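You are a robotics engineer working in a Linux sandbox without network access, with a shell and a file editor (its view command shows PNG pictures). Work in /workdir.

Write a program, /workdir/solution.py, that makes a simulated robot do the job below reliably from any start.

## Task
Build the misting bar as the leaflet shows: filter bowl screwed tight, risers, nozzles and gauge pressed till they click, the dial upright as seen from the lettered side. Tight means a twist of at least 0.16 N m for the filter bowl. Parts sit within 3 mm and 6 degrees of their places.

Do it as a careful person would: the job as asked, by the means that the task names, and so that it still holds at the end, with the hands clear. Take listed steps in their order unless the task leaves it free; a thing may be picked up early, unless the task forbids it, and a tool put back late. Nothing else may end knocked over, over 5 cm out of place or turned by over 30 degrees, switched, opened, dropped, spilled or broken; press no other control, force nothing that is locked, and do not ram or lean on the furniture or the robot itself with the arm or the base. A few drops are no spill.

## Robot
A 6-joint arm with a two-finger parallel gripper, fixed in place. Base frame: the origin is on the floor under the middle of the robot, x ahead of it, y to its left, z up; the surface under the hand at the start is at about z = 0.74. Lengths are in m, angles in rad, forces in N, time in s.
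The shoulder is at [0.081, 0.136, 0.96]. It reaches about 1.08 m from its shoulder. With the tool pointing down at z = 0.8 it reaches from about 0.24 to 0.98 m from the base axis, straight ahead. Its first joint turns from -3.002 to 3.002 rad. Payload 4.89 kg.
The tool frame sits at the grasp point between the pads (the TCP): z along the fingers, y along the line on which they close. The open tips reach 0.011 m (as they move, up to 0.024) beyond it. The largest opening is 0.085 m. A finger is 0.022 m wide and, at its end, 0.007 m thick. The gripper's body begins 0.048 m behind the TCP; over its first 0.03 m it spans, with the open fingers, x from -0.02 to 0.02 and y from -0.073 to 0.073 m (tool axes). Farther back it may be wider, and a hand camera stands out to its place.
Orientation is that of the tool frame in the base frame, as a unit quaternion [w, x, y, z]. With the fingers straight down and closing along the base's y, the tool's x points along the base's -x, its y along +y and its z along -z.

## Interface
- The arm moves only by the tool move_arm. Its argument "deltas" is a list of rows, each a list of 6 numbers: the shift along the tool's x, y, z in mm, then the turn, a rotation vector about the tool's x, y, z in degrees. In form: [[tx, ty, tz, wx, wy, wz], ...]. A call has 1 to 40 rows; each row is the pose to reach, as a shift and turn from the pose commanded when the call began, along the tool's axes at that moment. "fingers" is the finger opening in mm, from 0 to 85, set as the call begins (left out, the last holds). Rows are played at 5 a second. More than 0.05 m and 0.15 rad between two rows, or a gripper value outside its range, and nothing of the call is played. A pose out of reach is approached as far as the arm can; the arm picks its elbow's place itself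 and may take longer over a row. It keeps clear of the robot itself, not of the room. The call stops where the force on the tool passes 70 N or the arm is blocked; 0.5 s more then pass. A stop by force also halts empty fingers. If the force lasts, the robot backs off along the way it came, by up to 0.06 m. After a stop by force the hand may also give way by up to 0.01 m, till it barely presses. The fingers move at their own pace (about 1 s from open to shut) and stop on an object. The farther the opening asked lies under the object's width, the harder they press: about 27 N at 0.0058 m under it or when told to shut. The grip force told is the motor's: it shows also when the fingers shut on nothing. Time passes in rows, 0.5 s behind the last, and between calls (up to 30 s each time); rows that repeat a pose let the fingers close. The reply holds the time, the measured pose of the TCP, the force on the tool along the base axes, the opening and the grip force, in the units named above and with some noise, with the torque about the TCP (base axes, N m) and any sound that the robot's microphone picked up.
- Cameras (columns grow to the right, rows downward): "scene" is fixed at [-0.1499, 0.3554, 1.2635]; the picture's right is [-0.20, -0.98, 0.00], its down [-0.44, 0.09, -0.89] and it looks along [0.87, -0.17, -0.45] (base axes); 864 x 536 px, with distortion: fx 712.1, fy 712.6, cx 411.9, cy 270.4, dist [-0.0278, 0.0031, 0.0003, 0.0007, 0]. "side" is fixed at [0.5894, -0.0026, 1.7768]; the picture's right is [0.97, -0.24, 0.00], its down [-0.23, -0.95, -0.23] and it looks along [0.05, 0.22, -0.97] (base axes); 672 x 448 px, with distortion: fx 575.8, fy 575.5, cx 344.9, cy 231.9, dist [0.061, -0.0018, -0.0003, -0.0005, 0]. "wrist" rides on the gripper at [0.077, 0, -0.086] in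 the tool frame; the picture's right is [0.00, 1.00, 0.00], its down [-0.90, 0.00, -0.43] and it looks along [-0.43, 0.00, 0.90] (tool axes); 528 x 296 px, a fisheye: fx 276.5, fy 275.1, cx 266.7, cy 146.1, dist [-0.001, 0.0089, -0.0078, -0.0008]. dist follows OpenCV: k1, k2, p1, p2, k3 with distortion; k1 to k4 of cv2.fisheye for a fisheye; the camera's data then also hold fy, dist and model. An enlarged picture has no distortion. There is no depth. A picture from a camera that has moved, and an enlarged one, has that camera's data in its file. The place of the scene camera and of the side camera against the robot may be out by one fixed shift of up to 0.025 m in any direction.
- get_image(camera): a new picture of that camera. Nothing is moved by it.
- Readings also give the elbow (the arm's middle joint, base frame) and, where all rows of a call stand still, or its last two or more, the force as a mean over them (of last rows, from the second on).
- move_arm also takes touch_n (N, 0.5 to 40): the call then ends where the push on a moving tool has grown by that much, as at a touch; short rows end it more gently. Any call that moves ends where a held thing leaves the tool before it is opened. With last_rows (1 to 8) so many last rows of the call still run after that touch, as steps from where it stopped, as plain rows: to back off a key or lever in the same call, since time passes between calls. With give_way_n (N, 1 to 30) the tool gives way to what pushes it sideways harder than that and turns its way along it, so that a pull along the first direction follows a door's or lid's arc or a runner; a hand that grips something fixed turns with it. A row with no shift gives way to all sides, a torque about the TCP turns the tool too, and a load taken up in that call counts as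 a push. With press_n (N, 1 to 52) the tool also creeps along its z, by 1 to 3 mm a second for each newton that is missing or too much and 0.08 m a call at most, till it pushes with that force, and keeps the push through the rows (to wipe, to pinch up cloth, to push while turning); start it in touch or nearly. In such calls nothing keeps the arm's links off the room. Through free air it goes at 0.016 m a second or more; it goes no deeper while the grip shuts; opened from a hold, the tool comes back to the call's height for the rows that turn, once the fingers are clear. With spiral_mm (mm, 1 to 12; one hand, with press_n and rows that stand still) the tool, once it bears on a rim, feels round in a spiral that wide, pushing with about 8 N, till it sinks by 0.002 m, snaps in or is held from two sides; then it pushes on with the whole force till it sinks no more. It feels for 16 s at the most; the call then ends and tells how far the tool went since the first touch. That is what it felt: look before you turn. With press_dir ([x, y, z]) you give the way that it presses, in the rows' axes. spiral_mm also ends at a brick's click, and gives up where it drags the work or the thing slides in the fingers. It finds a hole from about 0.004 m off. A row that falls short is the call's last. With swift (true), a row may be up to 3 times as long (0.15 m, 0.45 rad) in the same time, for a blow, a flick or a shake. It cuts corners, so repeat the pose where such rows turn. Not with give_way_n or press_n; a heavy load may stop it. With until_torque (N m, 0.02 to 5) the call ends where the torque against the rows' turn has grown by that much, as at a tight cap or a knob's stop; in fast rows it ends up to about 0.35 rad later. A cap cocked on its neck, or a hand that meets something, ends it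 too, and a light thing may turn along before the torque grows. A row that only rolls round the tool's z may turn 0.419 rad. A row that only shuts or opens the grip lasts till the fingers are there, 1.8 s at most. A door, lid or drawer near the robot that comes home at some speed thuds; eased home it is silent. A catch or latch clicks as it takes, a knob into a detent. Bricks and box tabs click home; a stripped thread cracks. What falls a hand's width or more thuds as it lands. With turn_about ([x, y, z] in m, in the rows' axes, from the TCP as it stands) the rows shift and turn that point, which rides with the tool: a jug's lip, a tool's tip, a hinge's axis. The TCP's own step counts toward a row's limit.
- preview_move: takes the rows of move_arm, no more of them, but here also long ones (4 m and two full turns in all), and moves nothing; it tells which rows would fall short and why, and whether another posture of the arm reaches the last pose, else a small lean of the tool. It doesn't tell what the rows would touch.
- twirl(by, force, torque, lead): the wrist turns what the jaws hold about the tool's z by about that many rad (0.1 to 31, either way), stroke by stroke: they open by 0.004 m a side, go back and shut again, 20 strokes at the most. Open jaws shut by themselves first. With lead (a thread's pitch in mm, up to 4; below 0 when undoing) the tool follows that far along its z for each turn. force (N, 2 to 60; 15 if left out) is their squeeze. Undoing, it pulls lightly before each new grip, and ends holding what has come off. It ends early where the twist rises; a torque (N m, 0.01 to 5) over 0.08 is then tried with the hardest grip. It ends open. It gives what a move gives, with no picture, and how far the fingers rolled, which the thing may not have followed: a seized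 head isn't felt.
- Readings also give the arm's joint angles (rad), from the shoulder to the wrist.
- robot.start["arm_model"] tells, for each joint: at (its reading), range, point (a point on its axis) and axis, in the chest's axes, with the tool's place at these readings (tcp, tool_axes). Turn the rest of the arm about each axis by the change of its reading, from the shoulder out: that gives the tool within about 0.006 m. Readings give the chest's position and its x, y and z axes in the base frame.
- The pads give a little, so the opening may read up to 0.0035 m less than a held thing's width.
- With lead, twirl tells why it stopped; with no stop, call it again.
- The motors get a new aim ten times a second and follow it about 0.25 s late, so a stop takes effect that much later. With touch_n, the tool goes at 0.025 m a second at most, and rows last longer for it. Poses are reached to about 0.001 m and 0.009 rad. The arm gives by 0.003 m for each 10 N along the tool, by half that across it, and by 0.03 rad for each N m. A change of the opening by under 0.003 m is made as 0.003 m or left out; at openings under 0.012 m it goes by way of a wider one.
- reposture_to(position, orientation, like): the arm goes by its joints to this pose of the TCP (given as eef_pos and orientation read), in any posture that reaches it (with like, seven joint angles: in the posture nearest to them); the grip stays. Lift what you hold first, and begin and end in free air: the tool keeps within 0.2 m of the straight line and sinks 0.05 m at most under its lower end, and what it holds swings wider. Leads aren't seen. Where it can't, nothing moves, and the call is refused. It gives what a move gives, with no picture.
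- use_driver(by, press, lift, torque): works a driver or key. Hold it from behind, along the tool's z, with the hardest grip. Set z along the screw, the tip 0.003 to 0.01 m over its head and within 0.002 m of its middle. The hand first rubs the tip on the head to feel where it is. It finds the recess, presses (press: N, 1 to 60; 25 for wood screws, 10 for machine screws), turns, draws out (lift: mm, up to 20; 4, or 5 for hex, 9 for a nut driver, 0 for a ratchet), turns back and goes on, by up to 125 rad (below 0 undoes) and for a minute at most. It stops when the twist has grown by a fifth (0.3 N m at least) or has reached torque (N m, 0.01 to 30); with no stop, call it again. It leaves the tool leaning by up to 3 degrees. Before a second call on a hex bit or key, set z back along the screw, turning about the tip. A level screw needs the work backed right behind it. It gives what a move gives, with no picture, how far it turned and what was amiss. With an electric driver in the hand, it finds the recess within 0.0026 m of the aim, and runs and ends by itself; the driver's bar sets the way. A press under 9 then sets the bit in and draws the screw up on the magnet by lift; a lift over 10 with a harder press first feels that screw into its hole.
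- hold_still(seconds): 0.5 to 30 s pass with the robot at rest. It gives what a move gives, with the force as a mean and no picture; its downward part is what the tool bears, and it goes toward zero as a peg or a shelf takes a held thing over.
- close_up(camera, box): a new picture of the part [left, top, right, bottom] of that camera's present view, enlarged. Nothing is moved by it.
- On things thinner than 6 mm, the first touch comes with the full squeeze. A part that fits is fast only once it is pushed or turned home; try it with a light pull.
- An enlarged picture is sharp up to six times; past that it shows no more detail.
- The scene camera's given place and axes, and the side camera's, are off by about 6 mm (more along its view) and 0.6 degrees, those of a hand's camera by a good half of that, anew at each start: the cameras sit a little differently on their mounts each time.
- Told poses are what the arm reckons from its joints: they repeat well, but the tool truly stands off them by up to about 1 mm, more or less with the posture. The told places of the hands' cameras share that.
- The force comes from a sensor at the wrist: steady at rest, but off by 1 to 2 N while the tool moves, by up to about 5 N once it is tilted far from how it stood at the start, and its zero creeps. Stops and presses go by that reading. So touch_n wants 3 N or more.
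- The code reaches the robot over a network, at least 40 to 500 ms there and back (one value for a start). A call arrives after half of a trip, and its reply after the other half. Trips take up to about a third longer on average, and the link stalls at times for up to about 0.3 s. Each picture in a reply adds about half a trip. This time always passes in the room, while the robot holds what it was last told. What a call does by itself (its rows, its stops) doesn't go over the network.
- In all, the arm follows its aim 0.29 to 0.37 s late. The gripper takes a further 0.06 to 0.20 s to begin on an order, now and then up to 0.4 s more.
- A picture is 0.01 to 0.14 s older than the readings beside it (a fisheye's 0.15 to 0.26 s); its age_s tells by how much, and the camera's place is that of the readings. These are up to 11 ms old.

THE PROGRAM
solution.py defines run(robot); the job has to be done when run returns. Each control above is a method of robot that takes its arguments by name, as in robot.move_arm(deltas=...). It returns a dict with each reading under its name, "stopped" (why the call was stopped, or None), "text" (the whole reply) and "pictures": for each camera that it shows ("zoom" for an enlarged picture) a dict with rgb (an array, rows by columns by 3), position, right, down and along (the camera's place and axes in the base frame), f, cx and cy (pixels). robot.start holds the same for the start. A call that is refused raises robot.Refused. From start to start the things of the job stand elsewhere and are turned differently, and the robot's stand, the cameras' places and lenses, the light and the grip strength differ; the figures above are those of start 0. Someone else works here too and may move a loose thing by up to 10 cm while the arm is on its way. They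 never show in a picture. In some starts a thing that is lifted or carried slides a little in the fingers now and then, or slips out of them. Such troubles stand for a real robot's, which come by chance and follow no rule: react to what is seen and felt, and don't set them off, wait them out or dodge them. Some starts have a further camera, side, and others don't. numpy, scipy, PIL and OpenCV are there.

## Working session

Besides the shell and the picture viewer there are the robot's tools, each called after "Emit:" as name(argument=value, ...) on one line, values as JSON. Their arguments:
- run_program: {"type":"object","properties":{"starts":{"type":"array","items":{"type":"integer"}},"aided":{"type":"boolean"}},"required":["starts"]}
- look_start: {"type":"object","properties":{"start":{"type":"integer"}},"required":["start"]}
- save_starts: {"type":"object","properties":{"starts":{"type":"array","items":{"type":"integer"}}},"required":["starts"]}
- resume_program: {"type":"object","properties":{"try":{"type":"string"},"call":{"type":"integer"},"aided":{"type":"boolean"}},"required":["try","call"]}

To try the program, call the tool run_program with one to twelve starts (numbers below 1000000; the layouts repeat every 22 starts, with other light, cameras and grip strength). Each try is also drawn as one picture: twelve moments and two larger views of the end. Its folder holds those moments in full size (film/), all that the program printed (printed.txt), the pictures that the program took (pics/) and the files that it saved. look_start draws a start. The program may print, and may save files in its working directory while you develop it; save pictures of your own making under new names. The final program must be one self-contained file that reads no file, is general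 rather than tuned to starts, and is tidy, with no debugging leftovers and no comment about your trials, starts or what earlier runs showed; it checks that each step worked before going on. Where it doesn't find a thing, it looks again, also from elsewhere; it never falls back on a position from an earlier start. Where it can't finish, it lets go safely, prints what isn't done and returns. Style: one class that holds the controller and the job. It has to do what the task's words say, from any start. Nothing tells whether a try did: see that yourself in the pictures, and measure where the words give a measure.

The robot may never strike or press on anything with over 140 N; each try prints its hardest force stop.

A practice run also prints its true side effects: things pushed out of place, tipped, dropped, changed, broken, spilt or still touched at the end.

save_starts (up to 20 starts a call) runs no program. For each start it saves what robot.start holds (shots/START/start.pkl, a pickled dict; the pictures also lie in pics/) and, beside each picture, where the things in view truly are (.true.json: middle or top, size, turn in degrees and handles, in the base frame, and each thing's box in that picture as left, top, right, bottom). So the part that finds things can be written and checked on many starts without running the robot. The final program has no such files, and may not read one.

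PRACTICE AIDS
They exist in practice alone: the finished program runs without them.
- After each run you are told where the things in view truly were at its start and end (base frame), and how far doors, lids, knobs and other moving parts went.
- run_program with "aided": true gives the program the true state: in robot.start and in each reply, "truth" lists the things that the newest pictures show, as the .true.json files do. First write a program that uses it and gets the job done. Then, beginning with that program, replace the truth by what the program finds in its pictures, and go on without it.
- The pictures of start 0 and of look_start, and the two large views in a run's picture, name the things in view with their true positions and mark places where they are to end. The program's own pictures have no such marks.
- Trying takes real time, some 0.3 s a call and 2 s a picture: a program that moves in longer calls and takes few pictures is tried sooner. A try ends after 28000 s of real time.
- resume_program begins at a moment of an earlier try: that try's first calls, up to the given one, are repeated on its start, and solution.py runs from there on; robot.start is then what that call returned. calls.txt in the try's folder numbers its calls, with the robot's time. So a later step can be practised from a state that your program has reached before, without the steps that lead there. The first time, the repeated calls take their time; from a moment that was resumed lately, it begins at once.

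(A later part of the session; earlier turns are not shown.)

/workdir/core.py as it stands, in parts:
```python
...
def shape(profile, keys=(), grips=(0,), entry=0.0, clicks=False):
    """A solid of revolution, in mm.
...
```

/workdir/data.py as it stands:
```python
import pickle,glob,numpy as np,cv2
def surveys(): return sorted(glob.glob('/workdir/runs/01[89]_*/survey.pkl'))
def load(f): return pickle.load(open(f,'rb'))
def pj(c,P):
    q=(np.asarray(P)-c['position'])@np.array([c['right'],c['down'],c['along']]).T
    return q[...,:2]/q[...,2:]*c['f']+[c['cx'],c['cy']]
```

```bash
cd /workdir; sed -n 1180,1580p core.py; cat devlog.py sm.sh ed.py
```

```text
        self.held, self.grip = part, Record(foot=foot, axis=axis)
        part.foot, part.axis = self.p + self.R @ foot, self.R @ axis

    def release(self):
        """Lets go without pushing or pulling, and lifts the hand clear."""
        self.unload()
        part, self.held = self.held, None
        self.wait(fingers=(part.shape.girth + 0.01) / MM)
        self.rise()

    def roll_free(self, part):
        """Rolls a lying part under the shut fingertips, away from whatever is too close beside it."""
        side, centre = across(part.axis)[0], middle(part)
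        probes = centre + np.array([[[1.0]], [[-1.0]]]) * side * (part.shape.radius + np.array([[0.008], [0.025]]))
        gaps = np.minimum(self.solids(probes, [part], 0.02), self.room(probes)).sum(axis=1)
        side = side if gaps[0] > gaps[1] else -side
        grid = np.meshgrid(np.radians([0, 15, 30, 45, 60]), AZIMUTHS[::2], AZIMUTHS[::6], np.array([-4, -1, 2]) * MM)
        lean, azimuth, yaw, ahead = (g.ravel() for g in grid)
        R = turn(lean[:, None] * heading(azimuth)) @ turn(yaw[:, None] * UP) @ np.stack([np.cross(UP, side), side, -UP], -1)
        edge = np.column_stack([-np.tanh(R[:, 2, :2] * 8) * [0.011, 0.007], 0 * lean + self.tip(0)])
        p = centre + part.shape.girth / 2 * UP + ahead[:, None] * side - (R @ edge[..., None])[..., 0]
        ease = self.ease(p, R, part, 0.0, 0.03, False) - 30 * ahead
        if abs(part.axis[2]) > 0.7 or not np.isfinite(ease).any():
            raise RuntimeError("there is no way to grasp it")
        best = np.argmax(ease)
        travel = 0.5 * part.shape.radius - ahead[best]
        self.go(p[best] + 0.03 * UP, R[best], 0.0)
        self.wait(fingers=0)
        self.zero_load()
        self.shift(-0.034 * UP, 0.002, touch_n=4)
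        self.shift(2 * travel * side, 0.003, press_n=5, press_dir=(-UP @ self.R).tolist())
        self.shift(0.03 * UP, 0.005)
        part.foot = part.foot + travel * side

    def pick(self, part, goal):
        """Measures the part from close by and lifts it; returns the pose that this grasp can take it to."""
        plan = self.plan(part, goal)
        for attempt in range(7):
            if plan:
                self.go(self.over(plan.p, plan.R), plan.R, OPEN)
            else:
                self.viewpoint(middle(part), 0.22, UP)
            self.study(part)
            plan = self.plan(part, goal)
            if plan is None or plan.merit < -0.6 and abs(part.axis[2]) < 0.5 and attempt < 2 and self.hemmed_in(part):
                self.roll_free(part)
                plan = self.plan(part, goal)
            elif np.trace(self.R.T @ plan.R) > 1 + 2 * np.cos(0.6) or attempt > 2:
                self.clasp(part, plan.p, plan.R, plan.opening)
                self.shift(LIFT * UP, 0.008)
                return plan.goal
        raise RuntimeError("there is no way to grasp it")

    def hemmed_in(self, part):
        """Whether something is in the way of a finger on either side of a lying part."""
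        beside = np.array([[1], [-1]]) * across(part.axis)[0] * (part.shape.radius + 0.008)
        return self.solids(middle(part) + beside, [part], 0.02).min() < 0.012

    def check_grip(self):
        """Looks whether the held part has slid in the fingers; returns the picture and the pose that it shows.

        Only edges count, since the fingers shade the part's colours. The clear bowl has too few of them.
        """
        part = self.held
        picture = self.photo(middle(part), part.shape.length / 2 + 0.015)
        picture.classes = ~np.zeros_like(picture.classes)
        pivot = nearest(part, self.p + 0.01 * self.R[:, 2])

        def merit(trial):
            slide = np.linalg.norm(nearest(trial, pivot) - pivot) + abs((trial.foot - part.foot) @ part.axis)
            return trial.score - 5 * slide - 0.2 * np.linalg.norm(trial.axis - part.axis)

        with self.without(part):
            still = piece(part.name, part.foot, part.axis)
            still.score = self.fit([still], [picture], [0.0005] * 3 + [0.005] * 3, 0.001, self.R, pivot=pivot)
            trials = [piece(part.name, pivot + depth * unit(pivot - picture.position) + swing @ (part.foot - pivot),
                            swing @ part.axis) for depth in (-0.005, 0.0, 0.005)
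                      for swing in turn(np.radians(np.arange(-20, 21, 5))[:, None] * self.R[:, 1])]
            for trial in trials:
                trial.score = self.suits([trial], [picture], 0.009)
            trials = sorted(trials, key=merit)[-4:]
            for trial in trials:
                spread = [0.004, 0.0007, 0.004, 0.005, 0.05, 0.005]
                trial.score = self.fit([trial], [picture], spread, 0.009, self.R, pivot=pivot)
        best = max(trials, key=merit)
        picture.still, picture.best = still, best  # DEV
        if merit(best) < still.score + 0.05 or part.name == "bowl":
            return picture, still
        self.take_up(part, best)
        return picture, best

    def bring(self, goal, height, lift=MM):
        """Carries the held part to this height over the goal, however it has come to sit in the fingers."""
        part = self.held
        for _ in range(4):
            p, R = self.poses(self.grip, goal.foot + lift * UP, goal.axis)
            ease = self.ease(p[0], R[0], part, part.shape.girth + 0.01, height, False)
            if not np.isfinite(ease).any():
                raise RuntimeError("it sits badly in the fingers")
            self.go(p[0, np.argmax(ease)] + (height - lift) * UP, R[0, np.argmax(ease)], self.width)
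            view = self.check_grip()
            if np.linalg.norm(part.foot - goal.foot - height * UP) < 0.008 and part.axis @ goal.axis > np.cos(0.15):
                return view
        raise RuntimeError("it keeps moving in the fingers")

    def lower(self, goal, height, step, **options):
        """Moves the held part in a straight line to this height over the goal; True if nothing stopped it."""
        R = turn(np.cross(self.aim[1] @ self.grip.axis, goal.axis)) @ self.aim[1]
        return self.play(*self.line(goal.foot + height * UP - R @ self.grip.foot, R, step), **options)

    def lay_down(self, rest):
        self.bring(rest, 0.025, 0.006)
        self.zero_load()
        self.lower(rest, -0.003, 0.002, touch_n=3)
        self.release()

    def press(self, force, rows=8, **options):
        return self.wait(rows, press_n=force, press_dir=(-UP @ self.R).tolist(), **options)

    def insert(self, goal, stop):
        """Slides the held part onto its seat, to this height over it, feeling for the way in if it lands on the rim."""
        part, entry = self.held, self.held.shape.entry
        view = self.bring(goal, entry + 0.02)
        if part.name == "gauge":
            swing = turn(self.dial_error(*view) * UP)
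            R = swing @ turn(np.cross(part.axis, UP)) @ self.R
            p = goal.foot - R @ self.grip.foot
            if self.ease(p, R, part, part.shape.girth + 0.01, entry + 0.02, False) > -1.0:
                self.go(p + (entry + 0.02) * UP, R, self.width)
        self.lower(goal, entry + 0.008, 0.006)
        self.zero_load()
        self.clicked = False
        self.lower(goal, stop, 0.003, touch_n=5)
        for options in ({}, {"spiral_mm": 4}, None):
            if self.clicked or part.foot[2] - goal.foot[2] < stop + 0.008:
                return
            if options is not None:
                self.press(7, 5, **options)
        raise RuntimeError("it does not go in")

    def swivel(self, part, angle, **options):
        """Turns the hand about the part's upright axis."""
        swings = turn(np.linspace(0, angle, int(abs(angle) / 0.14) + 2)[1:, None] * UP)
        return self.play(part.foot + swings @ (self.aim[0] - part.foot), swings @ self.aim[1], **options)

    def grip_to_turn(self, part, angle, opening):
        """Grips the part on its seat such that it can be turned; returns how much of the angle one stroke allows."""
        grasps = self.grasps(part.shape)
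        p, R = (pose[grasps.central] for pose in self.poses(grasps, part.foot, UP))
        ease = self.ease(p, R, part, opening, HOVER)
        q = self.joints(p.reshape(-1, 3), R.reshape(-1, 3, 3)).reshape(*ease.shape, 6)
        way, best = int(np.sign(angle)) or 1, (-np.inf, None, 0)
        smooth = np.abs(np.roll(q, -way, 1) - q).sum(axis=2) < 1.5
        for steps in range(1, min(int(abs(angle) / AZIMUTHS[1]) + 2, 20)):
            ease = np.where(smooth, np.minimum(ease, np.roll(ease, -way, 1)), -np.inf)
            reach = min(steps * AZIMUTHS[1], abs(angle))
            merit = grasps.firm[grasps.central, None] + ease + 0.5 * np.log(reach + 0.01)
            if merit.max() > best[0]:
                best = merit.max(), np.unravel_index(merit.argmax(), merit.shape), way * reach
        if best[1] is None:
            raise RuntimeError("there is no room to turn it")
        self.clasp(part, p[best[1]], R[best[1]], opening)
        return best[2]

    def push(self, part):
        """Presses the part home from above with the shut fingertips."""
        angle = np.radians([0, 15, -15, 30, -30])
        axis = np.stack([np.sin(angle), 0 * angle, -np.cos(angle)], -1)
        touch = np.stack([-0.005 * np.sign(angle), 0 * angle, 0 * angle + self.tip(0)], -1)
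        p, R = self.poses(Record(foot=touch - part.shape.length * axis, axis=axis), part.foot, UP)
        ease = self.ease(p, R, part, 0.0, 0.04, False)
        if not np.isfinite(ease).any():
            raise RuntimeError("there is no room to push it")
        best = np.unravel_index(ease.argmax(), ease.shape)
        self.go(p[best] + 0.03 * UP, R[best], 0.0)
        self.wait(fingers=0)
        self.zero_load()
        self.shift(-0.036 * UP, 0.002, touch_n=4)
        self.press(36 if part.shape.clicks else 8, 12)
        self.unload()
        self.rise()

    # ---- the job ----

    def dial_error(self, picture, gauge):
        """The turn about the vertical that would set the dial upright, read from its red needle."""
        first = unit(np.cross(np.cross(gauge.axis, self.axes[:, 0]), gauge.axis))
        grid = np.mgrid[-140:141, -140:141].transpose(1, 2, 0) * 0.1 * MM
        face = gauge.foot + gauge.shape.length * gauge.axis + grid @ [first, np.cross(gauge.axis, first)]
        tint, seen = self.lookup(picture, face, picture.tones[..., 1])
        seen &= np.linalg.norm(grid, axis=2) < 0.014
        red = tint[seen] - np.median(tint[seen]) if seen.mean() > 0.4 else np.zeros(1)
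        if np.percentile(red, 99.5) < 0.08:
            raise RuntimeError("its dial cannot be read")
        spots = grid[seen][red > 0.45 * np.percentile(red, 99.5)]
        way = cv2.fitLine((spots / MM).astype(np.float32), cv2.DIST_HUBER, 0.3, 0.001, 0.001)[:2, 0]
        way = way * np.sign(way @ spots.mean(axis=0))
        return (NEEDLE - np.arctan2(way[1], way[0]) + np.pi) % (2 * np.pi) - np.pi

    def set_dial(self, gauge):
        """Turns the gauge in its port, before it is pressed home, until the dial is upright."""
        for _ in range(12):
            if self.held:
                error = self.dial_error(*self.check_grip())
                if abs(error) < np.radians(1.5):
                    return
                if abs(error) < 0.2:
                    self.swivel(gauge, error)
                    continue
                self.release()
            else:
                self.viewpoint(middle(gauge), 0.2, UP)
                error = self.dial_error(self.study(gauge)[0], gauge)
            gauge.foot, gauge.axis = self.bench(PORTS[4], 0, BAR_TOP + 0.003), UP
            self.swivel(gauge, self.grip_to_turn(gauge, error, gauge.shape.girth + 0.012))
        raise RuntimeError("its dial does not come upright")

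    def tighten(self, bowl, goal):
        """Screws the bowl down, stroke by stroke, until it resists with more than the twist that is asked for.

        The twist is taken from how the load falls as the fingers open, since the sensor's zero moves with the wrist.
        """
        if self.held:
            self.release()
        opening = bowl.shape.girth + 0.02
        bowl.foot, bowl.axis = goal.foot + THREAD_DEPTH * UP, UP
        stroke = self.grip_to_turn(bowl, -2 * np.pi, opening)
        start, screwed = self.aim, 0.0
        for _ in range(60):
            self.zero_load()
            if not self.swivel(bowl, stroke, until_torque=0.24):
                self.swivel(bowl, -0.14)
            self.wait(3)
            twist, self.held = self.twist(bowl), None
            self.wait(fingers=opening / MM)
            self.wait(2)
            if twist - self.twist(bowl) > TIGHT:
                return self.rise()
            bowl.foot, bowl.axis = goal.foot + THREAD_DEPTH * UP, UP
            back = np.arctan2(np.cross(self.R[:, 1], start[1][:, 1])[2], start[1][:, 1] @ self.R[:, 1])
            back = (back + 0.3) % (2 * np.pi) - 0.3
            self.swivel(bowl, back)
            screwed += back
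            if screwed > 5 * 2 * np.pi:
                break
            self.play(*self.line(*start, 0.01))
            self.close(bowl, opening)
        raise RuntimeError("it does not come tight")

    def twist(self, part):
        """The torque on the hand about the part's upright axis."""
        return self.load[5] + np.cross(self.p - part.foot, self.load[:3])[2]

    def captive(self):
        """Whether the held part, which has not clicked, resists a light pull or a push to either side."""
        self.unload()
        self.shift(0.004 * UP, 0.002)
        self.clicked = self.load[2] < -7
        pushes = []
        for way in () if self.clicked else (0.003, -0.006, 0.003):
            self.shift(way * self.R[:, 1], 0.002)
            self.wait(2)
            pushes.append(self.load[:3] @ self.R[:, 1])
        self.shift(-0.003 * UP, 0.002)
        return self.clicked or pushes[1] - pushes[0] > 3

    @staticmethod
    def upright_on(part, goal):
        """Whether the part stands in its seat, home or not."""
        offset = part.foot - goal.foot
        return np.hypot(*offset[:2]) < 0.003 and part.axis[2] > np.cos(0.12) and abs(offset[2]) < 0.011

    def secure(self, part, goal):
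        """Takes a part that is in its seat the rest of the way, lets go of it and checks that it is home."""
        if part.name == "bowl":
            self.tighten(part, goal)
        elif part.name == "gauge" and not self.clicked:
            self.set_dial(part)
        for force in (22, 28):
            if self.held and part.shape.clicks and not self.clicked:
                self.press(force)
        if self.held and part.shape.clicks and not self.clicked and not self.captive():
            self.shift(LIFT * UP, 0.008)
            self.set_aside()
            raise RuntimeError("it missed its seat")
        if self.held:
            self.release()
        for pushes in range(3):
            self.wait(fingers=OPEN / MM)
            pressed = self.clicked or pushes or not part.shape.clicks
            part.foot, part.axis = goal.foot, UP
            glance = self.photo(middle(part), part.shape.length / 2 + 0.02)
            part.score = self.suits([part], [glance], 0.002)
            if part.score < 0.6 or part.name == "bowl" or part.shape.clicks and not self.clicked:
                self.study(part, glance)
            if not self.upright_on(part, goal):
                raise RuntimeError("it is not in its seat")
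            if pressed and part.foot[2] - goal.foot[2] < 0.003:
                part.foot, part.axis, part.seated = goal.foot, UP, True
                return
            if part.name == "bowl" or pushes == 2:
                raise RuntimeError("it is not home")
            self.push(part)

    def install(self, goal):
        """Tries to fit a part of the goal's kind in the goal's pose, and ends with an empty hand."""
        name, failures = goal.name, 0
        stop = {"bowl": THREAD_DEPTH - 0.001, "gauge": 0.004}.get(name, -0.001)
        self.clicked = False
        for _ in range(8):
            try:
                if self.held and failures > 1:
                    failures = 0
                    self.set_aside()
                part = self.held or self.locate(name)
                part = next((other for other in self.loose(name) if self.upright_on(other, goal)), part)
                if not self.held and not self.upright_on(part, goal):
                    reached = self.pick(part, goal)
                    if reached is not goal:
                        self.lay_down(reached)
                        continue
                if self.held:
                    self.insert(goal, stop)
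                return self.secure(part, goal)
            except RuntimeError as trouble:
                print(f"{name}: {trouble}")
                failures += 1
                self.back_off(goal)
        if self.held:
            self.set_aside()

    def back_off(self, goal):
        """Gets the hand into free air after a step went wrong; a part that is in its seat is left there."""
        try:
            if self.held and self.upright_on(self.held, goal):
                self.release()
            elif self.clearance(self.q[None], self.width, [self.held], laden=bool(self.held))[0] < 0.02:
                self.rise()
        except RuntimeError as trouble:
            print(f"{goal.name}: {trouble}")

    def set_aside(self):
        """Lays the held part down in the open."""
        part = self.held
        rests = [(self.leaning(rest, pitch), 0.02 * k + 0.3 * abs(pitch))
                 for k, rest in enumerate(self.rests(part)) for pitch in (0, -0.5, 0.5, 1.0)]
        ease = [self.ease(*self.poses(self.grip, rest.foot + 0.006 * UP, rest.axis), part, part.shape.girth + 0.01,
                          0.03, False).max() - cost for rest, cost in rests]
        rest = rests[np.argmax(ease)][0]
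        self.lay_down(rest)
        if abs(rest.axis[2]) > 0.1:
            self.forget(part)

    def steps(self):
        """The leaflet's steps, each with its parts in the poses in which they are to end; short risers come first."""
        risers = sorted((SHAPES[f"{colour} riser"].length + 0.002, colour, x) for colour, x in zip(COLOURS, PORTS))
        steps = [[("cartridge", SPIGOT, 0.010)], [("bowl", SPIGOT, 0.0)], [("gauge", PORTS[4], 0.002)],
                 [(f"{colour} riser", x, 0.002) for _, colour, x in risers],
                 [("strainer", x, top - 0.015) for top, _, x in risers],
                 [(f"{colour} nozzle", x, top - 0.011) for top, colour, x in risers]]
        return [[piece(name, self.bench(x, 0, BAR_TOP + z)) for name, x, z in step] for step in steps]

    def undone(self, goals):
        return [goal for goal in goals
                if not any(part.seated and part.name == goal.name and self.upright_on(part, goal) for part in self.parts)]

    def build(self):
        """Goes through the steps in their order; where one fails, it looks over the whole bench and tries again."""
        for attempt in range(3):
            if attempt:
                self.take_stock(list(self.sweep()))
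            for step in self.steps():
                for goal in self.undone(step):
                    self.install(goal)
                if self.undone(step):
                    break
            else:
                return

    def work(self):
        """Does the job, leaves the hand empty and clear, and tells what is not done."""
        for stage in (self.survey, self.build):
            try:
                stage()
            except Exception as trouble:
                print(f"Stopped: {trouble}")
                break
        try:
            if self.held:
                self.set_aside()
            self.rise()
        except RuntimeError as trouble:
            print(f"While clearing away: {trouble}")
        missing = [goal.name for step in self.steps() for goal in self.undone(step)]
        print(f"Not fitted: {', '.join(missing)}." if missing else "The misting bar is built.")


def run(robot):
    Assembler(robot).work()
from core import *
import core, pickle, time, json, os, functools, traceback
from dev import truth_part, overlay
LOG=None
np.set_printoptions(suppress=True,linewidth=200)
def log(*a):
    print(*a,file=LOG,flush=True)
class Proxy:
    def __init__(s,robot,n=0): s.r=robot; s.start=robot.start; s.n=n; s.Refused=robot.Refused; s.truth=[]; s.A=None; s.last=None; s.clock=0; s.pn=0
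    def __getattr__(s,name):
        f=getattr(s.r,name)
        def call(**kw):
            try: rep=f(**kw)
            except s.Refused as e:
                log('REFUSED',name,e); raise
            s.n+=1; s.clock=rep.get('clock',s.clock)
            if rep.get('truth'): s.truth=rep['truth']
            if name=='close_up': s.last=rep['pictures']['zoom']; s.pn+=1
            if name=='move_arm':
                o={k:(np.round(v,2).tolist() if k=='press_dir' else round(float(v),2)) for k,v in kw.items() if k not in('deltas','press_dir')}
                A=s.A; P=(np.array(rep['eef_pos'])-A.origin)@A.axes*1e3
                extra={k:v for k,v in rep.items() if k not in('stopped','text','clock','eef_pos','orientation','force','torque','gripper_width','gripper_force','joint angles','elbow','chest position','chest axes','truth','pictures','mean force') and not k.startswith(('joints allow','stopped in'))}
                log(f"      #{s.n} t{s.clock:.0f} n{len(kw['deltas'])}",o or '',np.round(P,1),'F',np.round(rep['force'],1),'Tz',round(rep['torque'][2],2),'w',round(rep['gripper_width']*1e3,1),(rep['stopped'] or '').replace('stopped in row','STOP').replace('the force on the tool changed by as much as was asked','touch').split('; the comm')[0],extra or '')
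            return rep
        return call
class Dev(Assembler):
    def B(s,p): return np.round((p-s.origin)@s.axes*1e3,1)
    def desc(s,p): return f"{p.name} foot{s.B(p.foot)} ax{np.round(p.axis@s.axes,2)} sc{p.score:.2f}"
    def vs(s,p):
        T=[q for q in map(truth_part,s.robot.truth) if q and q.name==p.name]
        if not T: return ''
        q=min(T,key=lambda q:np.linalg.norm(middle(q)-middle(p)))
        return f"err{np.round((middle(p)-middle(q))@s.axes*1e3,1)} {np.degrees(np.arccos(np.clip(p.axis@q.axis,-1,1))):.0f}d"
    def photo(s,*a):
        P=super().photo(*a); P.rgb=s.robot.last['rgb']; P.n=s.robot.n; P.hand=(s.p,s.R,s.width); s.pics=s.pics[-3:]+[P]; return P
    def draw(s,tag,part,pics):
        for P in pics:
            try: cv2.imwrite(f'ov/{P.n:04d}_{tag}.jpg',overlay(s,P,[part]),[1,85])
            except Exception as e: log('draw',e)
    def dump(s,tag,**kw):
        st={k:v for k,v in s.__dict__.items() if k not in('robot','pics','reply','distances','clutter')}
        pics=[Record(**{**P.__dict__,'blurred':{},'tones':None,'classes':None,'near':None}) for P in kw.pop('pics')]
        pickle.dump(dict(state=st,pics=pics,truth=s.robot.truth,**kw),open(f'ov/{s.robot.n:04d}_{tag}.pkl','wb'))
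    def study(s,part,*a,**k):
        before=piece(part.name,part.foot,part.axis); n=s.robot.n
        try: return super().study(part,*a,**k)
        finally:
            pics=[P for P in s.pics if P.n>n]; log('   study',s.desc(part),s.vs(part)); s.draw('study',part,pics)
            if s.keep: s.dump('study',pics=pics,part=part,before=before)
    def check_grip(s,*a,**k):
        part=s.held; before=piece(part.name,part.foot,part.axis); g=s.grip; f0=g.foot
        P,seen=super().check_grip(*a,**k)
        log('   grip',s.desc(part),'was',s.vs(before),'moved',np.round((s.grip.foot-f0)*1e3,1),'phi',round(np.degrees(np.arctan2(g.axis[0],-g.axis[2])),1),s.vs(part),f'| still {P.still.score:.2f} best {P.best.score:.2f}',s.vs(P.best)); s.draw('grip',seen,[P])
        if s.keep: s.dump('grip',pics=[P],part=part,before=before)
        return P,seen
    def plan(s,part,goal,*a,**k):
        t=time.process_time(); r=super().plan(part,goal,*a,**k)
        if r is None: log(f'   plan None {time.process_time()-t:.1f}s'); return r
        ax=part.axis@r.R
        log(f"   plan merit {r.merit:.2f} phi {np.degrees(np.arctan2(ax[0],-ax[2])):.0f} tilt {np.degrees(np.arccos(-r.R[2,2])):.0f} open {r.opening*1e3:.0f}",'' if r.goal is goal else 'VIA '+s.desc(r.goal),f'{time.process_time()-t:.1f}s'); return r
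    def dial_error(s,*a):
        e=super().dial_error(*a); log('   dial',round(np.degrees(e),1)); return e
    def checkpoint(s):
        st={k:v for k,v in s.__dict__.items() if k not in('robot','pics')}
        pickle.dump(st,open(f'ck_{s.robot.n}.pkl','wb')); log(f'CHECKPOINT {s.robot.n}')
    def install(s,goal):
        if s.only is not None and s.count>=s.only: raise KeyboardInterrupt
        s.count+=1; s.checkpoint(); log('INSTALL',s.desc(goal)); t=s.robot.clock
        r=super().install(goal); log(f'DONE {goal.name} {s.robot.clock-t:.0f}s'); return r
    def survey(s):
        if s.parts: return
        try: super().survey()
        except Exception: log(traceback.format_exc()); raise
        log('SURVEY',np.round(s.origin,4),np.round(s.mount*1e3,1),len(s.parts),'racks',len(s.racks))
        for p in s.parts: log('   ',s.desc(p))
    def build(s):
        try: return super().build()
        except Exception: log(traceback.format_exc()); raise
    def twist(s,p):
        r=super().twist(p); log('      twist',round(r,2)); return r
def traced(name):
    f=getattr(Dev,name)
    @functools.wraps(f)
    def g(s,*a,**k):
        log('  >',name)
        try: return f(s,*a,**k)
        except RuntimeError as e:
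            log('  !',name,e); raise
    setattr(Dev,name,g)
for n in 'locate pick clasp release bring insert secure grip_to_turn roll_free push set_dial tighten lay_down set_aside back_off take_stock captive'.split():
    if hasattr(Dev,n): traced(n)
def run(robot,ck=None,only=None,keep=False):
    global LOG
    LOG=open('log.txt','w'); os.makedirs('ov',exist_ok=True); t=time.time()
    R=Proxy(robot,int(ck.split('_')[-1][:-4]) if ck else 0)
    if ck:
        A=Dev.__new__(Dev); A.__dict__.update(pickle.load(open(ck,'rb'))); A.robot=R
        for p in A.parts+A.fittings: p.shape=SHAPES[p.name]
        A.note(robot.start)
    else: A=Dev(R)
    R.A=A; A.pics=[]; A.only=only; A.count=0; A.keep=keep
    try: A.work() if hasattr(A,'work') else A.build()
    except KeyboardInterrupt: A.checkpoint()
    except Exception: log(traceback.format_exc()); print(traceback.format_exc()[-600:])
    print(f'calls {R.n} pics {R.pn} clock {R.clock:.0f} real {time.time()-t:.0f} cpu {time.process_time():.0f}')
#!/bin/bash
# sm.sh rundirs : troubles only
for r in "$@"; do echo "== $r"; python3 - "$r" <<'P'
import sys,re
L=open(f'/workdir/runs/{sys.argv[1]}/log.txt').read().split('\n'); out=[]; last=''; n=''
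for l in L:
    m=re.match(r' +#(\d+)',l)
    if m: n=m[1]
    if l.startswith('SURVEY'): out.append('S'+l.split(']')[-1])
    elif l.startswith('DONE'): w=l.split(); out.append((w[1][0] if len(w)>3 else '')+w[-2][:3]+w[-1][:-1])
    elif l.startswith('  ! '):
        t=l.split(' ',4)[4]
        if t!=last: out.append(f'[#{n} {t}]')
        last=t; continue
    elif re.match(r'  > (roll_free|push|captive|set_aside)',l): out.append(f'<{l[4:]}#{n}>')
    elif ' grip ' in l and not re.search(r'moved \[ ?-?0\. +-?0\. +-?0\.\]',l): out.append(f'<slid#{n} '+re.sub(' +',' ',l[l.index('was'):l.index('|')])+'>')
    elif ' grip ' in l and (m:=re.search(r'was err\[([^\]]*)',l)) and max(abs(float(v)) for v in m[1].split())>3: out.append(f'<off#{n} {m[1]}>')
    elif 'Error' in l or 'REFUSED' in l: out.append(l[:150])
    elif 'thud' in l or 'crack' in l or '70 N' in l or 'blocked' in l: out.append(f'<#{n} '+re.sub(' +',' ',l[l.index(' w '):])[:70]+'>')
    last=''
print(*out)
P
done
class Ed:
    def __init__(s,f='/workdir/core.py'): s.f=f; s.s=open(f).read()
    def rep(s,old,new,n=1):
        assert s.s.count(old)==n,(s.s.count(old),old)
        s.s=s.s.replace(old,new)
    def block(s,start,end,new):
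        a=s.s.index(start); b=s.s.index(end,a) if end else len(s.s); s.s=s.s[:a]+new+s.s[b:]
    def save(s): open(s.f,'w').write(s.s)
```

```bash
cd /workdir; export OMP_NUM_THREADS=1; python3 - <<'P'
import pickle,numpy as np,re
out=pickle.load(open('runs/023_start3/probe.pkl','rb'))
print(len(out))
d=pickle.load(open('/tmp/okbad.pkl','rb'))
print(type(d),[np.shape(x) for x in d])
ok,bad=[np.array(x) for x in d[:2]]
np.set_printoptions(precision=2,suppress=True,linewidth=200)
b=bad[np.argsort(bad[:,0])]
print(b[(b[:,0]>-1.95)&(b[:,0]<2.16)])
P
```

```text
690
<class 'tuple'> [(6311, 6), (200, 6)]
[[-1.95 -0.13  1.92  2.18  1.72 -2.16]
 [-1.95  0.76  1.34  3.18  1.76  2.42]
 [-1.95  0.51  1.3   2.05  1.52 -1.88]
 [-1.95  0.44  1.76  2.42  1.04 -1.71]
 [-1.94  0.49  2.17  2.9   0.81 -1.63]
 [-1.94  0.49  1.28  1.78  1.69  0.54]
 [-1.94  0.45  1.73  2.35  1.77  1.05]
 [-1.94  0.45  1.59  1.85  0.81  1.  ]
 [-1.94  0.41  1.55  1.42  1.68 -0.  ]
 [-1.93  0.45  1.72  1.6   2.07  0.36]
 [-1.93 -0.37  2.5   3.19  1.48  0.31]
 [-1.93  0.43  1.21  1.08  1.68  0.33]
 [-1.93  0.46  2.05  3.35  2.46  0.81]
 [-1.93  0.31  1.57  1.37  0.89  1.89]
 [-1.93  0.43  1.41  2.08  1.33  0.68]
 [-1.92  0.38  2.19  3.04  1.49  1.65]
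 [-1.92  0.46  2.02  2.83  1.93 -0.96]
 [-1.92  0.35  2.2   2.47  2.37 -2.35]
 [-1.92  0.37  1.8   2.24  2.26  0.44]
 [-1.92  0.41  1.48  1.41  1.56  1.14]
 [-1.92  0.49  2.3   3.64  0.7   1.3 ]
 [-1.92  0.38  2.19  3.79  1.74  0.58]
 [-1.91  0.37  2.14  2.3   0.67  0.21]
 [-1.91  0.38  1.86  2.95  0.7  -0.35]
 [-1.91  0.33  1.38  1.7   1.32  0.82]
 [-1.91  0.41  2.    2.78  2.15 -1.27]
 [-1.91  0.44  2.36  3.5   2.04 -2.45]
 [-1.9   0.36  1.36  1.28  1.72 -1.22]
 [-1.9  -0.12  2.2   2.32  1.57  0.06]
 [-1.9  -0.1   2.19  2.6   1.51 -2.01]
 [-1.89  0.05  2.39  2.25  0.7   1.77]
 [-1.88 -0.19  2.24  2.53  1.3   1.6 ]
 [-1.59  0.69  1.75  2.78  2.6   0.65]
 [-1.15  0.07  2.11  2.11  2.58  1.09]
 [-0.63  0.59  1.54  1.46  2.59 -2.34]
 [-0.29  0.33  1.48  0.94  2.65 -2.33]
 [ 0.95 -0.29  2.38  2.5   0.82 -1.53]
 [ 1.27 -0.29  2.04  1.94  1.    0.16]
 [ 1.35 -0.26  1.96  1.95  1.92 -1.34]
 [ 1.37 -0.24  2.55  3.13  0.38 -0.77]
 [ 1.72  0.52  1.63  3.35  2.41  2.75]
 [ 1.74 -0.12  2.47  2.4   0.59  2.82]
 [ 1.9  -0.06  2.11  2.56  1.   -0.03]
 [ 1.94 -0.05  2.1   2.29  1.61 -1.21]
 [ 1.95 -0.04  2.03  2.48  1.24 -2.48]
 [ 1.96 -0.03  1.93  2.14  1.39 -0.1 ]
 [ 2.02 -0.02  2.03  2.24  1.25  1.03]
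 [ 2.02 -0.01  2.23  2.63  0.7   2.07]
 [ 2.03  0.26  2.1   2.48  0.4  -2.67]
 [ 2.03  0.26  2.12  2.13  2.61  0.72]
 [ 2.05  0.01  1.86  1.93  1.01  0.62]
 [ 2.12  1.19  0.47  2.46  2.58  0.83]
 [ 2.15  1.17  0.95  3.3   0.72  2.2 ]
 [ 2.15  1.16  0.47  1.82  1.81 -2.21]
 [ 2.15  0.08  2.01  2.01  1.07 -0.3 ]
 [ 2.16  1.26  0.71  2.9   2.07 -1.64]]
```

```bash
cd /workdir; grep -n "robot's body" runs/022_start3/log.txt | head -8 | cut -c1-400; cat t_plan.py; cat dev.py | head -80
```

```text
61:      #50 t90 n9 {'fingers': 85.0} [ 247.1 -136.9  119.5] F [ 0.3 -0.4  0.8] Tz 0.02 w 85.1  {'out of reach, approached as far as the arm can': "row 8 (row 8: the arm would meet the robot's body; short by 0.03 m and 0.035 rad)"}
67:      #51 t91 n25 {'fingers': 85.0} [ 247.  -136.8  118.7] F [ 0.6 -0.7  0.7] Tz 0.05 w 85.1  {'out of reach, approached as far as the arm can': "row 2 (row 2: the arm would meet the robot's body; short by 0.002 m and 0.157 rad)"}
73:      #52 t92 n25 {'fingers': 85.0} [ 247.  -136.8  118.8] F [ 0.7 -0.7  0.5] Tz 0.04 w 85.1  {'out of reach, approached as far as the arm can': "row 1 (row 1: the arm would meet the robot's body; short by 0.001 m and 0.122 rad)"}
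79:      #53 t93 n25 {'fingers': 85.0} [ 247.  -136.8  118.8] F [ 0.8 -0.8  0.8] Tz 0.04 w 85.1  {'out of reach, approached as far as the arm can': "row 1 (row 1: the arm would meet the robot's body; short by 0.001 m and 0.122 rad)"}
85:      #54 t94 n25 {'fingers': 85.0} [ 247.  -136.8  118.8] F [ 0.9 -0.5  0.3] Tz 0.03 w 85.1  {'out of reach, approached as far as the arm can': "row 1 (row 1: the arm would meet the robot's body; short by 0.001 m and 0.122 rad)"}
91:      #55 t95 n25 {'fingers': 85.0} [ 247.  -136.8  118.8] F [ 0.8 -0.5  0.5] Tz 0.03 w 85.1  {'out of reach, approached as far as the arm can': "row 1 (row 1: the arm would meet the robot's body; short by 0.001 m and 0.122 rad)"}
97:      #56 t96 n25 {'fingers': 85.0} [ 247.  -136.8  118.8] F [ 0.8 -0.6  0.6] Tz 0.03 w 85.1  {'out of reach, approached as far as the arm can': "row 1 (row 1: the arm would meet the robot's body; short by 0.001 m and 0.122 rad)"}
103:      #57 t97 n25 {'fingers': 85.0} [ 247.  -136.8  118.8] F [ 0.9 -0.6  0.6] Tz 0.03 w 85.1  {'out of reach, approached as far as the arm can': "row 1 (row 1: the arm would meet the robot's body; short by 0.001 m and 0.122 rad)"}
from dev import *
import pickle,sys
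for i in map(int,sys.argv[1:]):
    A=pickle.load(open(f'/tmp/A{i}.pkl','rb')); d=data.load(data.surveys()[i]); t=time.time()
    A.parts=[piece(p.name,p.foot,p.axis) for p in map(truth_part,d['truth']) if p]; A.origin[2]=0.74; A.place_manifold(A.origin,A.axes)
    for p in A.parts:
        if abs(p.axis[2])<0.2: p.foot[2]=0.74+p.shape.radius
    A.aim=A.p,A.R
    ports=dict(zip(COLOURS,PORTS)); order=['red','yellow','blue','green']; top=lambda c:0.038+SHAPES[c+' riser'].length
    steps=[('cartridge',SPIGOT,.046),('bowl',SPIGOT,.036),('gauge',PORTS[4],.038)]+[(c+' riser',ports[c],.038) for c in order]+[('strainer',ports[c],top(c)-.015) for c in order]+[(c+' nozzle',ports[c],top(c)-.011) for c in order]
    out=[]
    for name,x,z in steps:
        p=A.loose(name)[0]; goal=piece(name,A.bench(x,0,z))
        try:
            pl=A.plan(p,goal)
            if pl is None: raise RuntimeError
            ax=p.axis@pl.R
            out.append(f"{name[0]}{name.split()[-1][:3]}:{pl.merit:.1f}/{np.degrees(np.arctan2(ax[0],-ax[2])):.0f}"+('' if pl.goal is goal else '*'))
        except RuntimeError as e: out.append(name+' FAIL')
        p.foot,p.axis,p.seated=goal.foot,UP,True
    print(i,*out,round(time.time()-t))
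from core import *
import data, json, time, copy
from mont import mont
def mk(start=None):
    import pickle
    start=start or pickle.load(open('/workdir/shots/3/start.pkl','rb'))
    return Assembler(Record(start=start))
def part(name,foot,axis=UP,fixed=False): return Record(name=name,shape=SHAPES[name],foot=np.array(foot,float),axis=np.array(axis,float),fixed=fixed)
def pic(A,c,wood=None):
    P=A.develop(c,wood); P.rgb=c['rgb']
    if 'w' in c: A.width,A.p,A.R=c['w'],c['p'],c['R']; A.mask_hand(P)
    return P
def loadpng(path):
    c=json.load(open(path[:-4]+'.json')); c['rgb']=cv2.imread(path)[...,::-1].copy(); return c
def overlay(A,P,parts,scale=1,crop=None):
    im=cv2.resize((255*(P.rgb[...,::-1]/255.)**0.8).astype(np.uint8),None,fx=scale,fy=scale,interpolation=cv2.INTER_CUBIC)
    im[cv2.resize(np.isfinite(P.near).astype(np.uint8),im.shape[1::-1])>0,0]=140
    for p in parts:
        k=A.sketch([p],P)
        for u in (k.pixels if k else []): cv2.circle(im,tuple(np.rint(((u+0.5)*scale-0.5)*16).astype(int).tolist()),18,(255,0,255),-1,cv2.LINE_AA,4)
    if crop:
        p=parts[0]; u=(A.project(P,p.foot+p.axis*p.shape.length/2)[0]*scale)
        im=cv2.getRectSubPix(im,(crop,crop),(float(u[0]),float(u[1])))
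    return im
def truth_part(t):
    n=t['name'].replace('mist ','').replace('nozzle strainer','strainer').replace('filter ','').replace('pressure ','')
    if n not in SHAPES: return None
    y,ti=np.radians([t['yaw'],t['tilt']]); a=np.sin(ti)*heading(y)+np.cos(ti)*UP
    return part(n,np.array(t['centre'])-a*SHAPES[n].length/2,a)
def manifold(A):
    W=lambda *v: A.origin+A.axes@np.array(v)
    return [part('port',W(x,0,BAR_TOP),fixed=True) for x in PORTS]+[part('spigot',W(SPIGOT,0,BAR_TOP),fixed=True)]

def residuals(A,p,pics,reach=0.0012):
    """signed outward offsets (mm) of edges, per contour: list of (h,r,kind,mean dh, mean dr)"""
    out={}
    for P in pics:
        k=A.sketch([p],P)
        if not k: continue
        found,w=A.edges(P,k,0,reach); o=k.points-p.foot; h=o@p.axis; rad=o-h[:,None]*p.axis; r=np.linalg.norm(rad,axis=1)
        e=dot(found-k.pixels,k.normal)*k.scale
        jh=dot(A.project(P,k.points+1e-4*p.axis)[0]-k.pixels,k.normal)*k.scale/1e-4; jr=dot(A.project(P,k.points+1e-4*unit(rad))[0]-k.pixels,k.normal)*k.scale/1e-4
        for i in range(len(h)):
            if w[i]<0.5: continue
            d=np.hypot(p.shape.h-h[i],p.shape.r-r[i]); key=('rim',int(d.argmin())) if d.min()<1e-5 else ('side',int(np.searchsorted(p.shape.h,h[i])))
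            out.setdefault(key,[]).append((jh[i],jr[i],e[i]*1e3))
    return out
def report(shape,outs):
    keys=sorted({k for o in outs for k in o})
    for k in keys:
        v=np.array([x for o in outs for x in o.get(k,[])]); w=np.ones(len(v))
        for _ in range(8):
            x=np.linalg.solve(v[:,:2].T*w@v[:,:2]+0.3*np.eye(2),v[:,:2].T@(w*v[:,2])); w=1/(1+((v[:,2]-v[:,:2]@x)/0.25)**2)
        print('  ',k,round(shape.h[k[1]]*1e3,1),round(shape.r[k[1]]*1e3,1),'n',len(v),'dh,dr',np.round(x,2),'w',round(w.mean(),2))
def showclasses(P):
    im=np.full(P.classes.shape+(3,),(90,0,90),np.uint8)
    for bit,c in ((DIM,(0,70,110)),(WOOD,(120,170,200)),(GREY,(130,130,130)),(LIGHT,(255,255,255)),(DARK,(0,0,0)),(ORANGE,(0,128,255)),(RED,(0,0,255)),(GREEN,(0,200,0)),(BLUE,(255,0,0)),(YELLOW,(0,255,255))):
        im[P.classes&bit>0]=c
    return im
def scene(i):
    import pickle
    f=data.surveys()[i]; d=data.load(f); A=mk(d['start']); A.mount,o,ax=pickle.load(open('/workdir/reg.pkl','rb'))[f]; A.place_manifold(o,ax)
    A.wood=pic(A,d['pics'][1]).wood; P=[pic(A,c,A.wood) for c in d['pics'] if c['tag']=='survey']
    return A,P,d
def undump(f):
    import pickle
    d=pickle.load(open(f,'rb')); A=mk(); A.__dict__.update(d['state']); pics=[]
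    for p in A.parts+A.fittings+[d['part'],d['before']]: p.shape=SHAPES[p.name]
    keep=A.p,A.R,A.width
    for P in d['pics']:
        Q=A.develop(dict(rgb=P.rgb,position=P.position,right=P.axes[0],down=P.axes[1],along=P.axes[2],f=P.f,cx=P.centre[0],cy=P.centre[1]),A.wood)
        Q.hand=getattr(P,'hand',keep); A.p,A.R,A.width=Q.hand; A.mask_hand(Q); Q.rgb=P.rgb; pics.append(Q)
    A.p,A.R,A.width=keep
    T=[q for q in map(truth_part,d['truth']) if q and q.name==d['part'].name]
    tr=min(T,key=lambda q:np.linalg.norm(middle(q)-middle(d['before'])),default=None)
    return A,pics,d['part'],d['before'],tr
```

```bash
cd /workdir; export OMP_NUM_THREADS=1; ls runs/022_start1/ | head -50; grep -n "INSTALL blue nozzle" -A60 runs/022_start1/log.txt | grep -v "#" | cut -c1-170 | head -30; cat data.py; cat t_det.py; ls /tmp/A*.pkl
```

```text
calls.txt
ck_175.pkl
ck_221.pkl
ck_240.pkl
ck_259.pkl
ck_278.pkl
ck_296.pkl
ck_312.pkl
ck_328.pkl
ck_33.pkl
ck_344.pkl
ck_360.pkl
ck_379.pkl
ck_435.pkl
ck_63.pkl
ck_827.pkl
ck_867.pkl
ck_930.pkl
film
film.png
log.txt
ov
pics
printed.txt
solution.py
630:INSTALL blue nozzle foot[-152.5    0.   126. ] ax[0. 0. 1.] sc0.00
631-  > locate
632-  > pick
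633-   plan None 1.5s
636-   study blue nozzle foot[-398.1   38.3   10.9] ax[-0.08 -1.   -0.  ] sc0.91 err[-1.3  0.8 -0.7] 1d
637-   plan None 1.1s
638-  > roll_free
644-   plan None 1.8s
647-   study blue nozzle foot[-385.3   38.1   10.8] ax[-0.08 -1.    0.  ] sc0.89 err[-1.5  0.6 -0.8] 90d
648-   plan None 1.5s
649-  > roll_free
655-   plan None 1.7s
658-   study blue nozzle foot[-393.5   39.4   10.6] ax[-0.08 -1.    0.  ] sc0.90 err[-1.8  0.9 -0.9] 96d
659-   plan None 1.5s
660-  > roll_free
666-   plan None 1.7s
669-   study blue nozzle foot[-383.5   37.6   10.9] ax[-0.08 -1.   -0.  ] sc0.89 err[-1.7  0.1 -0.7] 90d
670-   plan None 1.9s
671-  > roll_free
677-   plan None 2.0s
680-   study blue nozzle foot[-391.7   38.4   10.7] ax[-0.06 -1.   -0.  ] sc0.90 err[-1.7 -0.1 -0.9] 90d
681-   plan None 1.7s
682-  > roll_free
688-   plan None 1.6s
--
1193:INSTALL blue nozzle foot[-152.5    0.   126. ] ax[0. 0. 1.] sc0.00
1194-  > locate
1195-  > pick
1196-   plan None 1.5s
1199-   study blue nozzle foot[-392.6   39.3   10.6] ax[-0.06 -1.    0.  ] sc0.89 err[-1.6  0.8 -1. ] 96d
import pickle,glob,numpy as np,cv2
def surveys(): return sorted(glob.glob('/workdir/runs/01[89]_*/survey.pkl'))
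def load(f): return pickle.load(open(f,'rb'))
def pj(c,P):
    q=(np.asarray(P)-c['position'])@np.array([c['right'],c['down'],c['along']]).T
    return q[...,:2]/q[...,2:]*c['f']+[c['cx'],c['cy']]
from dev import *
import sys,pickle
ims=[]
for i in map(int,sys.argv[1:]):
    A,P,d=scene(i); t=time.time(); A.find_racks(P); A.find_clutter(P); A.find_parts(KIT,P); t1=time.time(); A.map_obstacles(P)
    print(i,'racks',len(A.racks),round(A.table_end,3),round(A.table_front,3),round(t1-t),round(time.time()-t1),len(A.parts))
    T=[p for p in map(truth_part,d['truth']) if p]; out=[]
    for p in A.parts:
        tr=min([q for q in T if q.name==p.name],key=lambda q:np.linalg.norm(middle(q)-middle(p)),default=None)
        e=np.linalg.norm(middle(tr)-middle(p))*1e3 if tr else 999; an=np.degrees(np.arccos(np.clip(tr.axis@p.axis,-1,1))) if tr else 0
        if e>3.5 or an>8 or p.score<0.6: out.append(f'{p.name} {p.score:.2f} {e:.1f}mm {an:.0f}d;')
    print('   ',*out)
    H=((A.distances<0)*np.arange(1,len(A.distances)+1)[:,None,None]).max(0)
    im=cv2.resize(cv2.applyColorMap((H*5).astype(np.uint8),cv2.COLORMAP_JET),None,fx=2,fy=2,interpolation=cv2.INTER_NEAREST)
    for p in A.parts:
        u=[tuple(np.rint((((x-A.origin)@A.axes)[:2]-MAP_CORNER)/CELL).astype(int).tolist()) for x in (p.foot,p.foot+p.axis*p.shape.length)]
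        cv2.line(im,u[0],u[1],(255,255,255),int(p.shape.radius*2/CELL))
    cv2.imwrite(f'pics/h{i}.png',im[::-1])
    A.robot=None; pickle.dump(A,open(f'/tmp/A{i}.pkl','wb'))
/tmp/A0.pkl
/tmp/A1.pkl
/tmp/A10.pkl
/tmp/A11.pkl
/tmp/A2.pkl
/tmp/A3.pkl
/tmp/A4.pkl
/tmp/A5.pkl
/tmp/A6.pkl
/tmp/A7.pkl
/tmp/A8.pkl
/tmp/A9.pkl
```

```bash
cd /workdir; python3 - <<'P'
import json,glob,numpy as np
for s in range(22):
    f=sorted(glob.glob(f'shots/{s}/pics/*.true.json'))
    T={}
    for g in f:
        d=json.load(open(g)); d=d if isinstance(d,list) else d.get('things',d)
        for t in d: T[(t['name'],tuple(np.round(t.get('centre',t.get('top')),3)))]=t
    m=[t for t in T.values() if 'manifold' in t['name']][0]
    o=np.array(m['centre']); y=np.radians(m['yaw']); ax=np.array([[np.cos(y),np.sin(y)],[-np.sin(y),np.cos(y)]])
    if s==1:
        for t in T.values(): print(t['name'],np.round(ax@(np.array(t.get('centre',t.get('top')))-o)[:2]*1e3),t.get('size'),round(t['yaw']-m['yaw']),t.get('tilt'))
    print(s,np.round(o[:2],2),round(m['yaw']),len(T), 'q1 range',np.round([f([np.arctan2(t['centre'][1],t['centre'][0]-0.06)-np.arcsin(min(1,0.134/np.hypot(t['centre'][1],t['centre'][0]-0.06))) for t in T.values() if any(k in t['name'] for k in('riser','nozzle','filter','gauge')) and 'rack' not in t['name']]) for f in (min,max)],2))
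P
```

```text
0 [0.75 0.28] -45 16 q1 range [-0.13  0.53]Traceback (most recent call last):
  File "<stdin>", line 8, in <module>
IndexError: list index out of range
```

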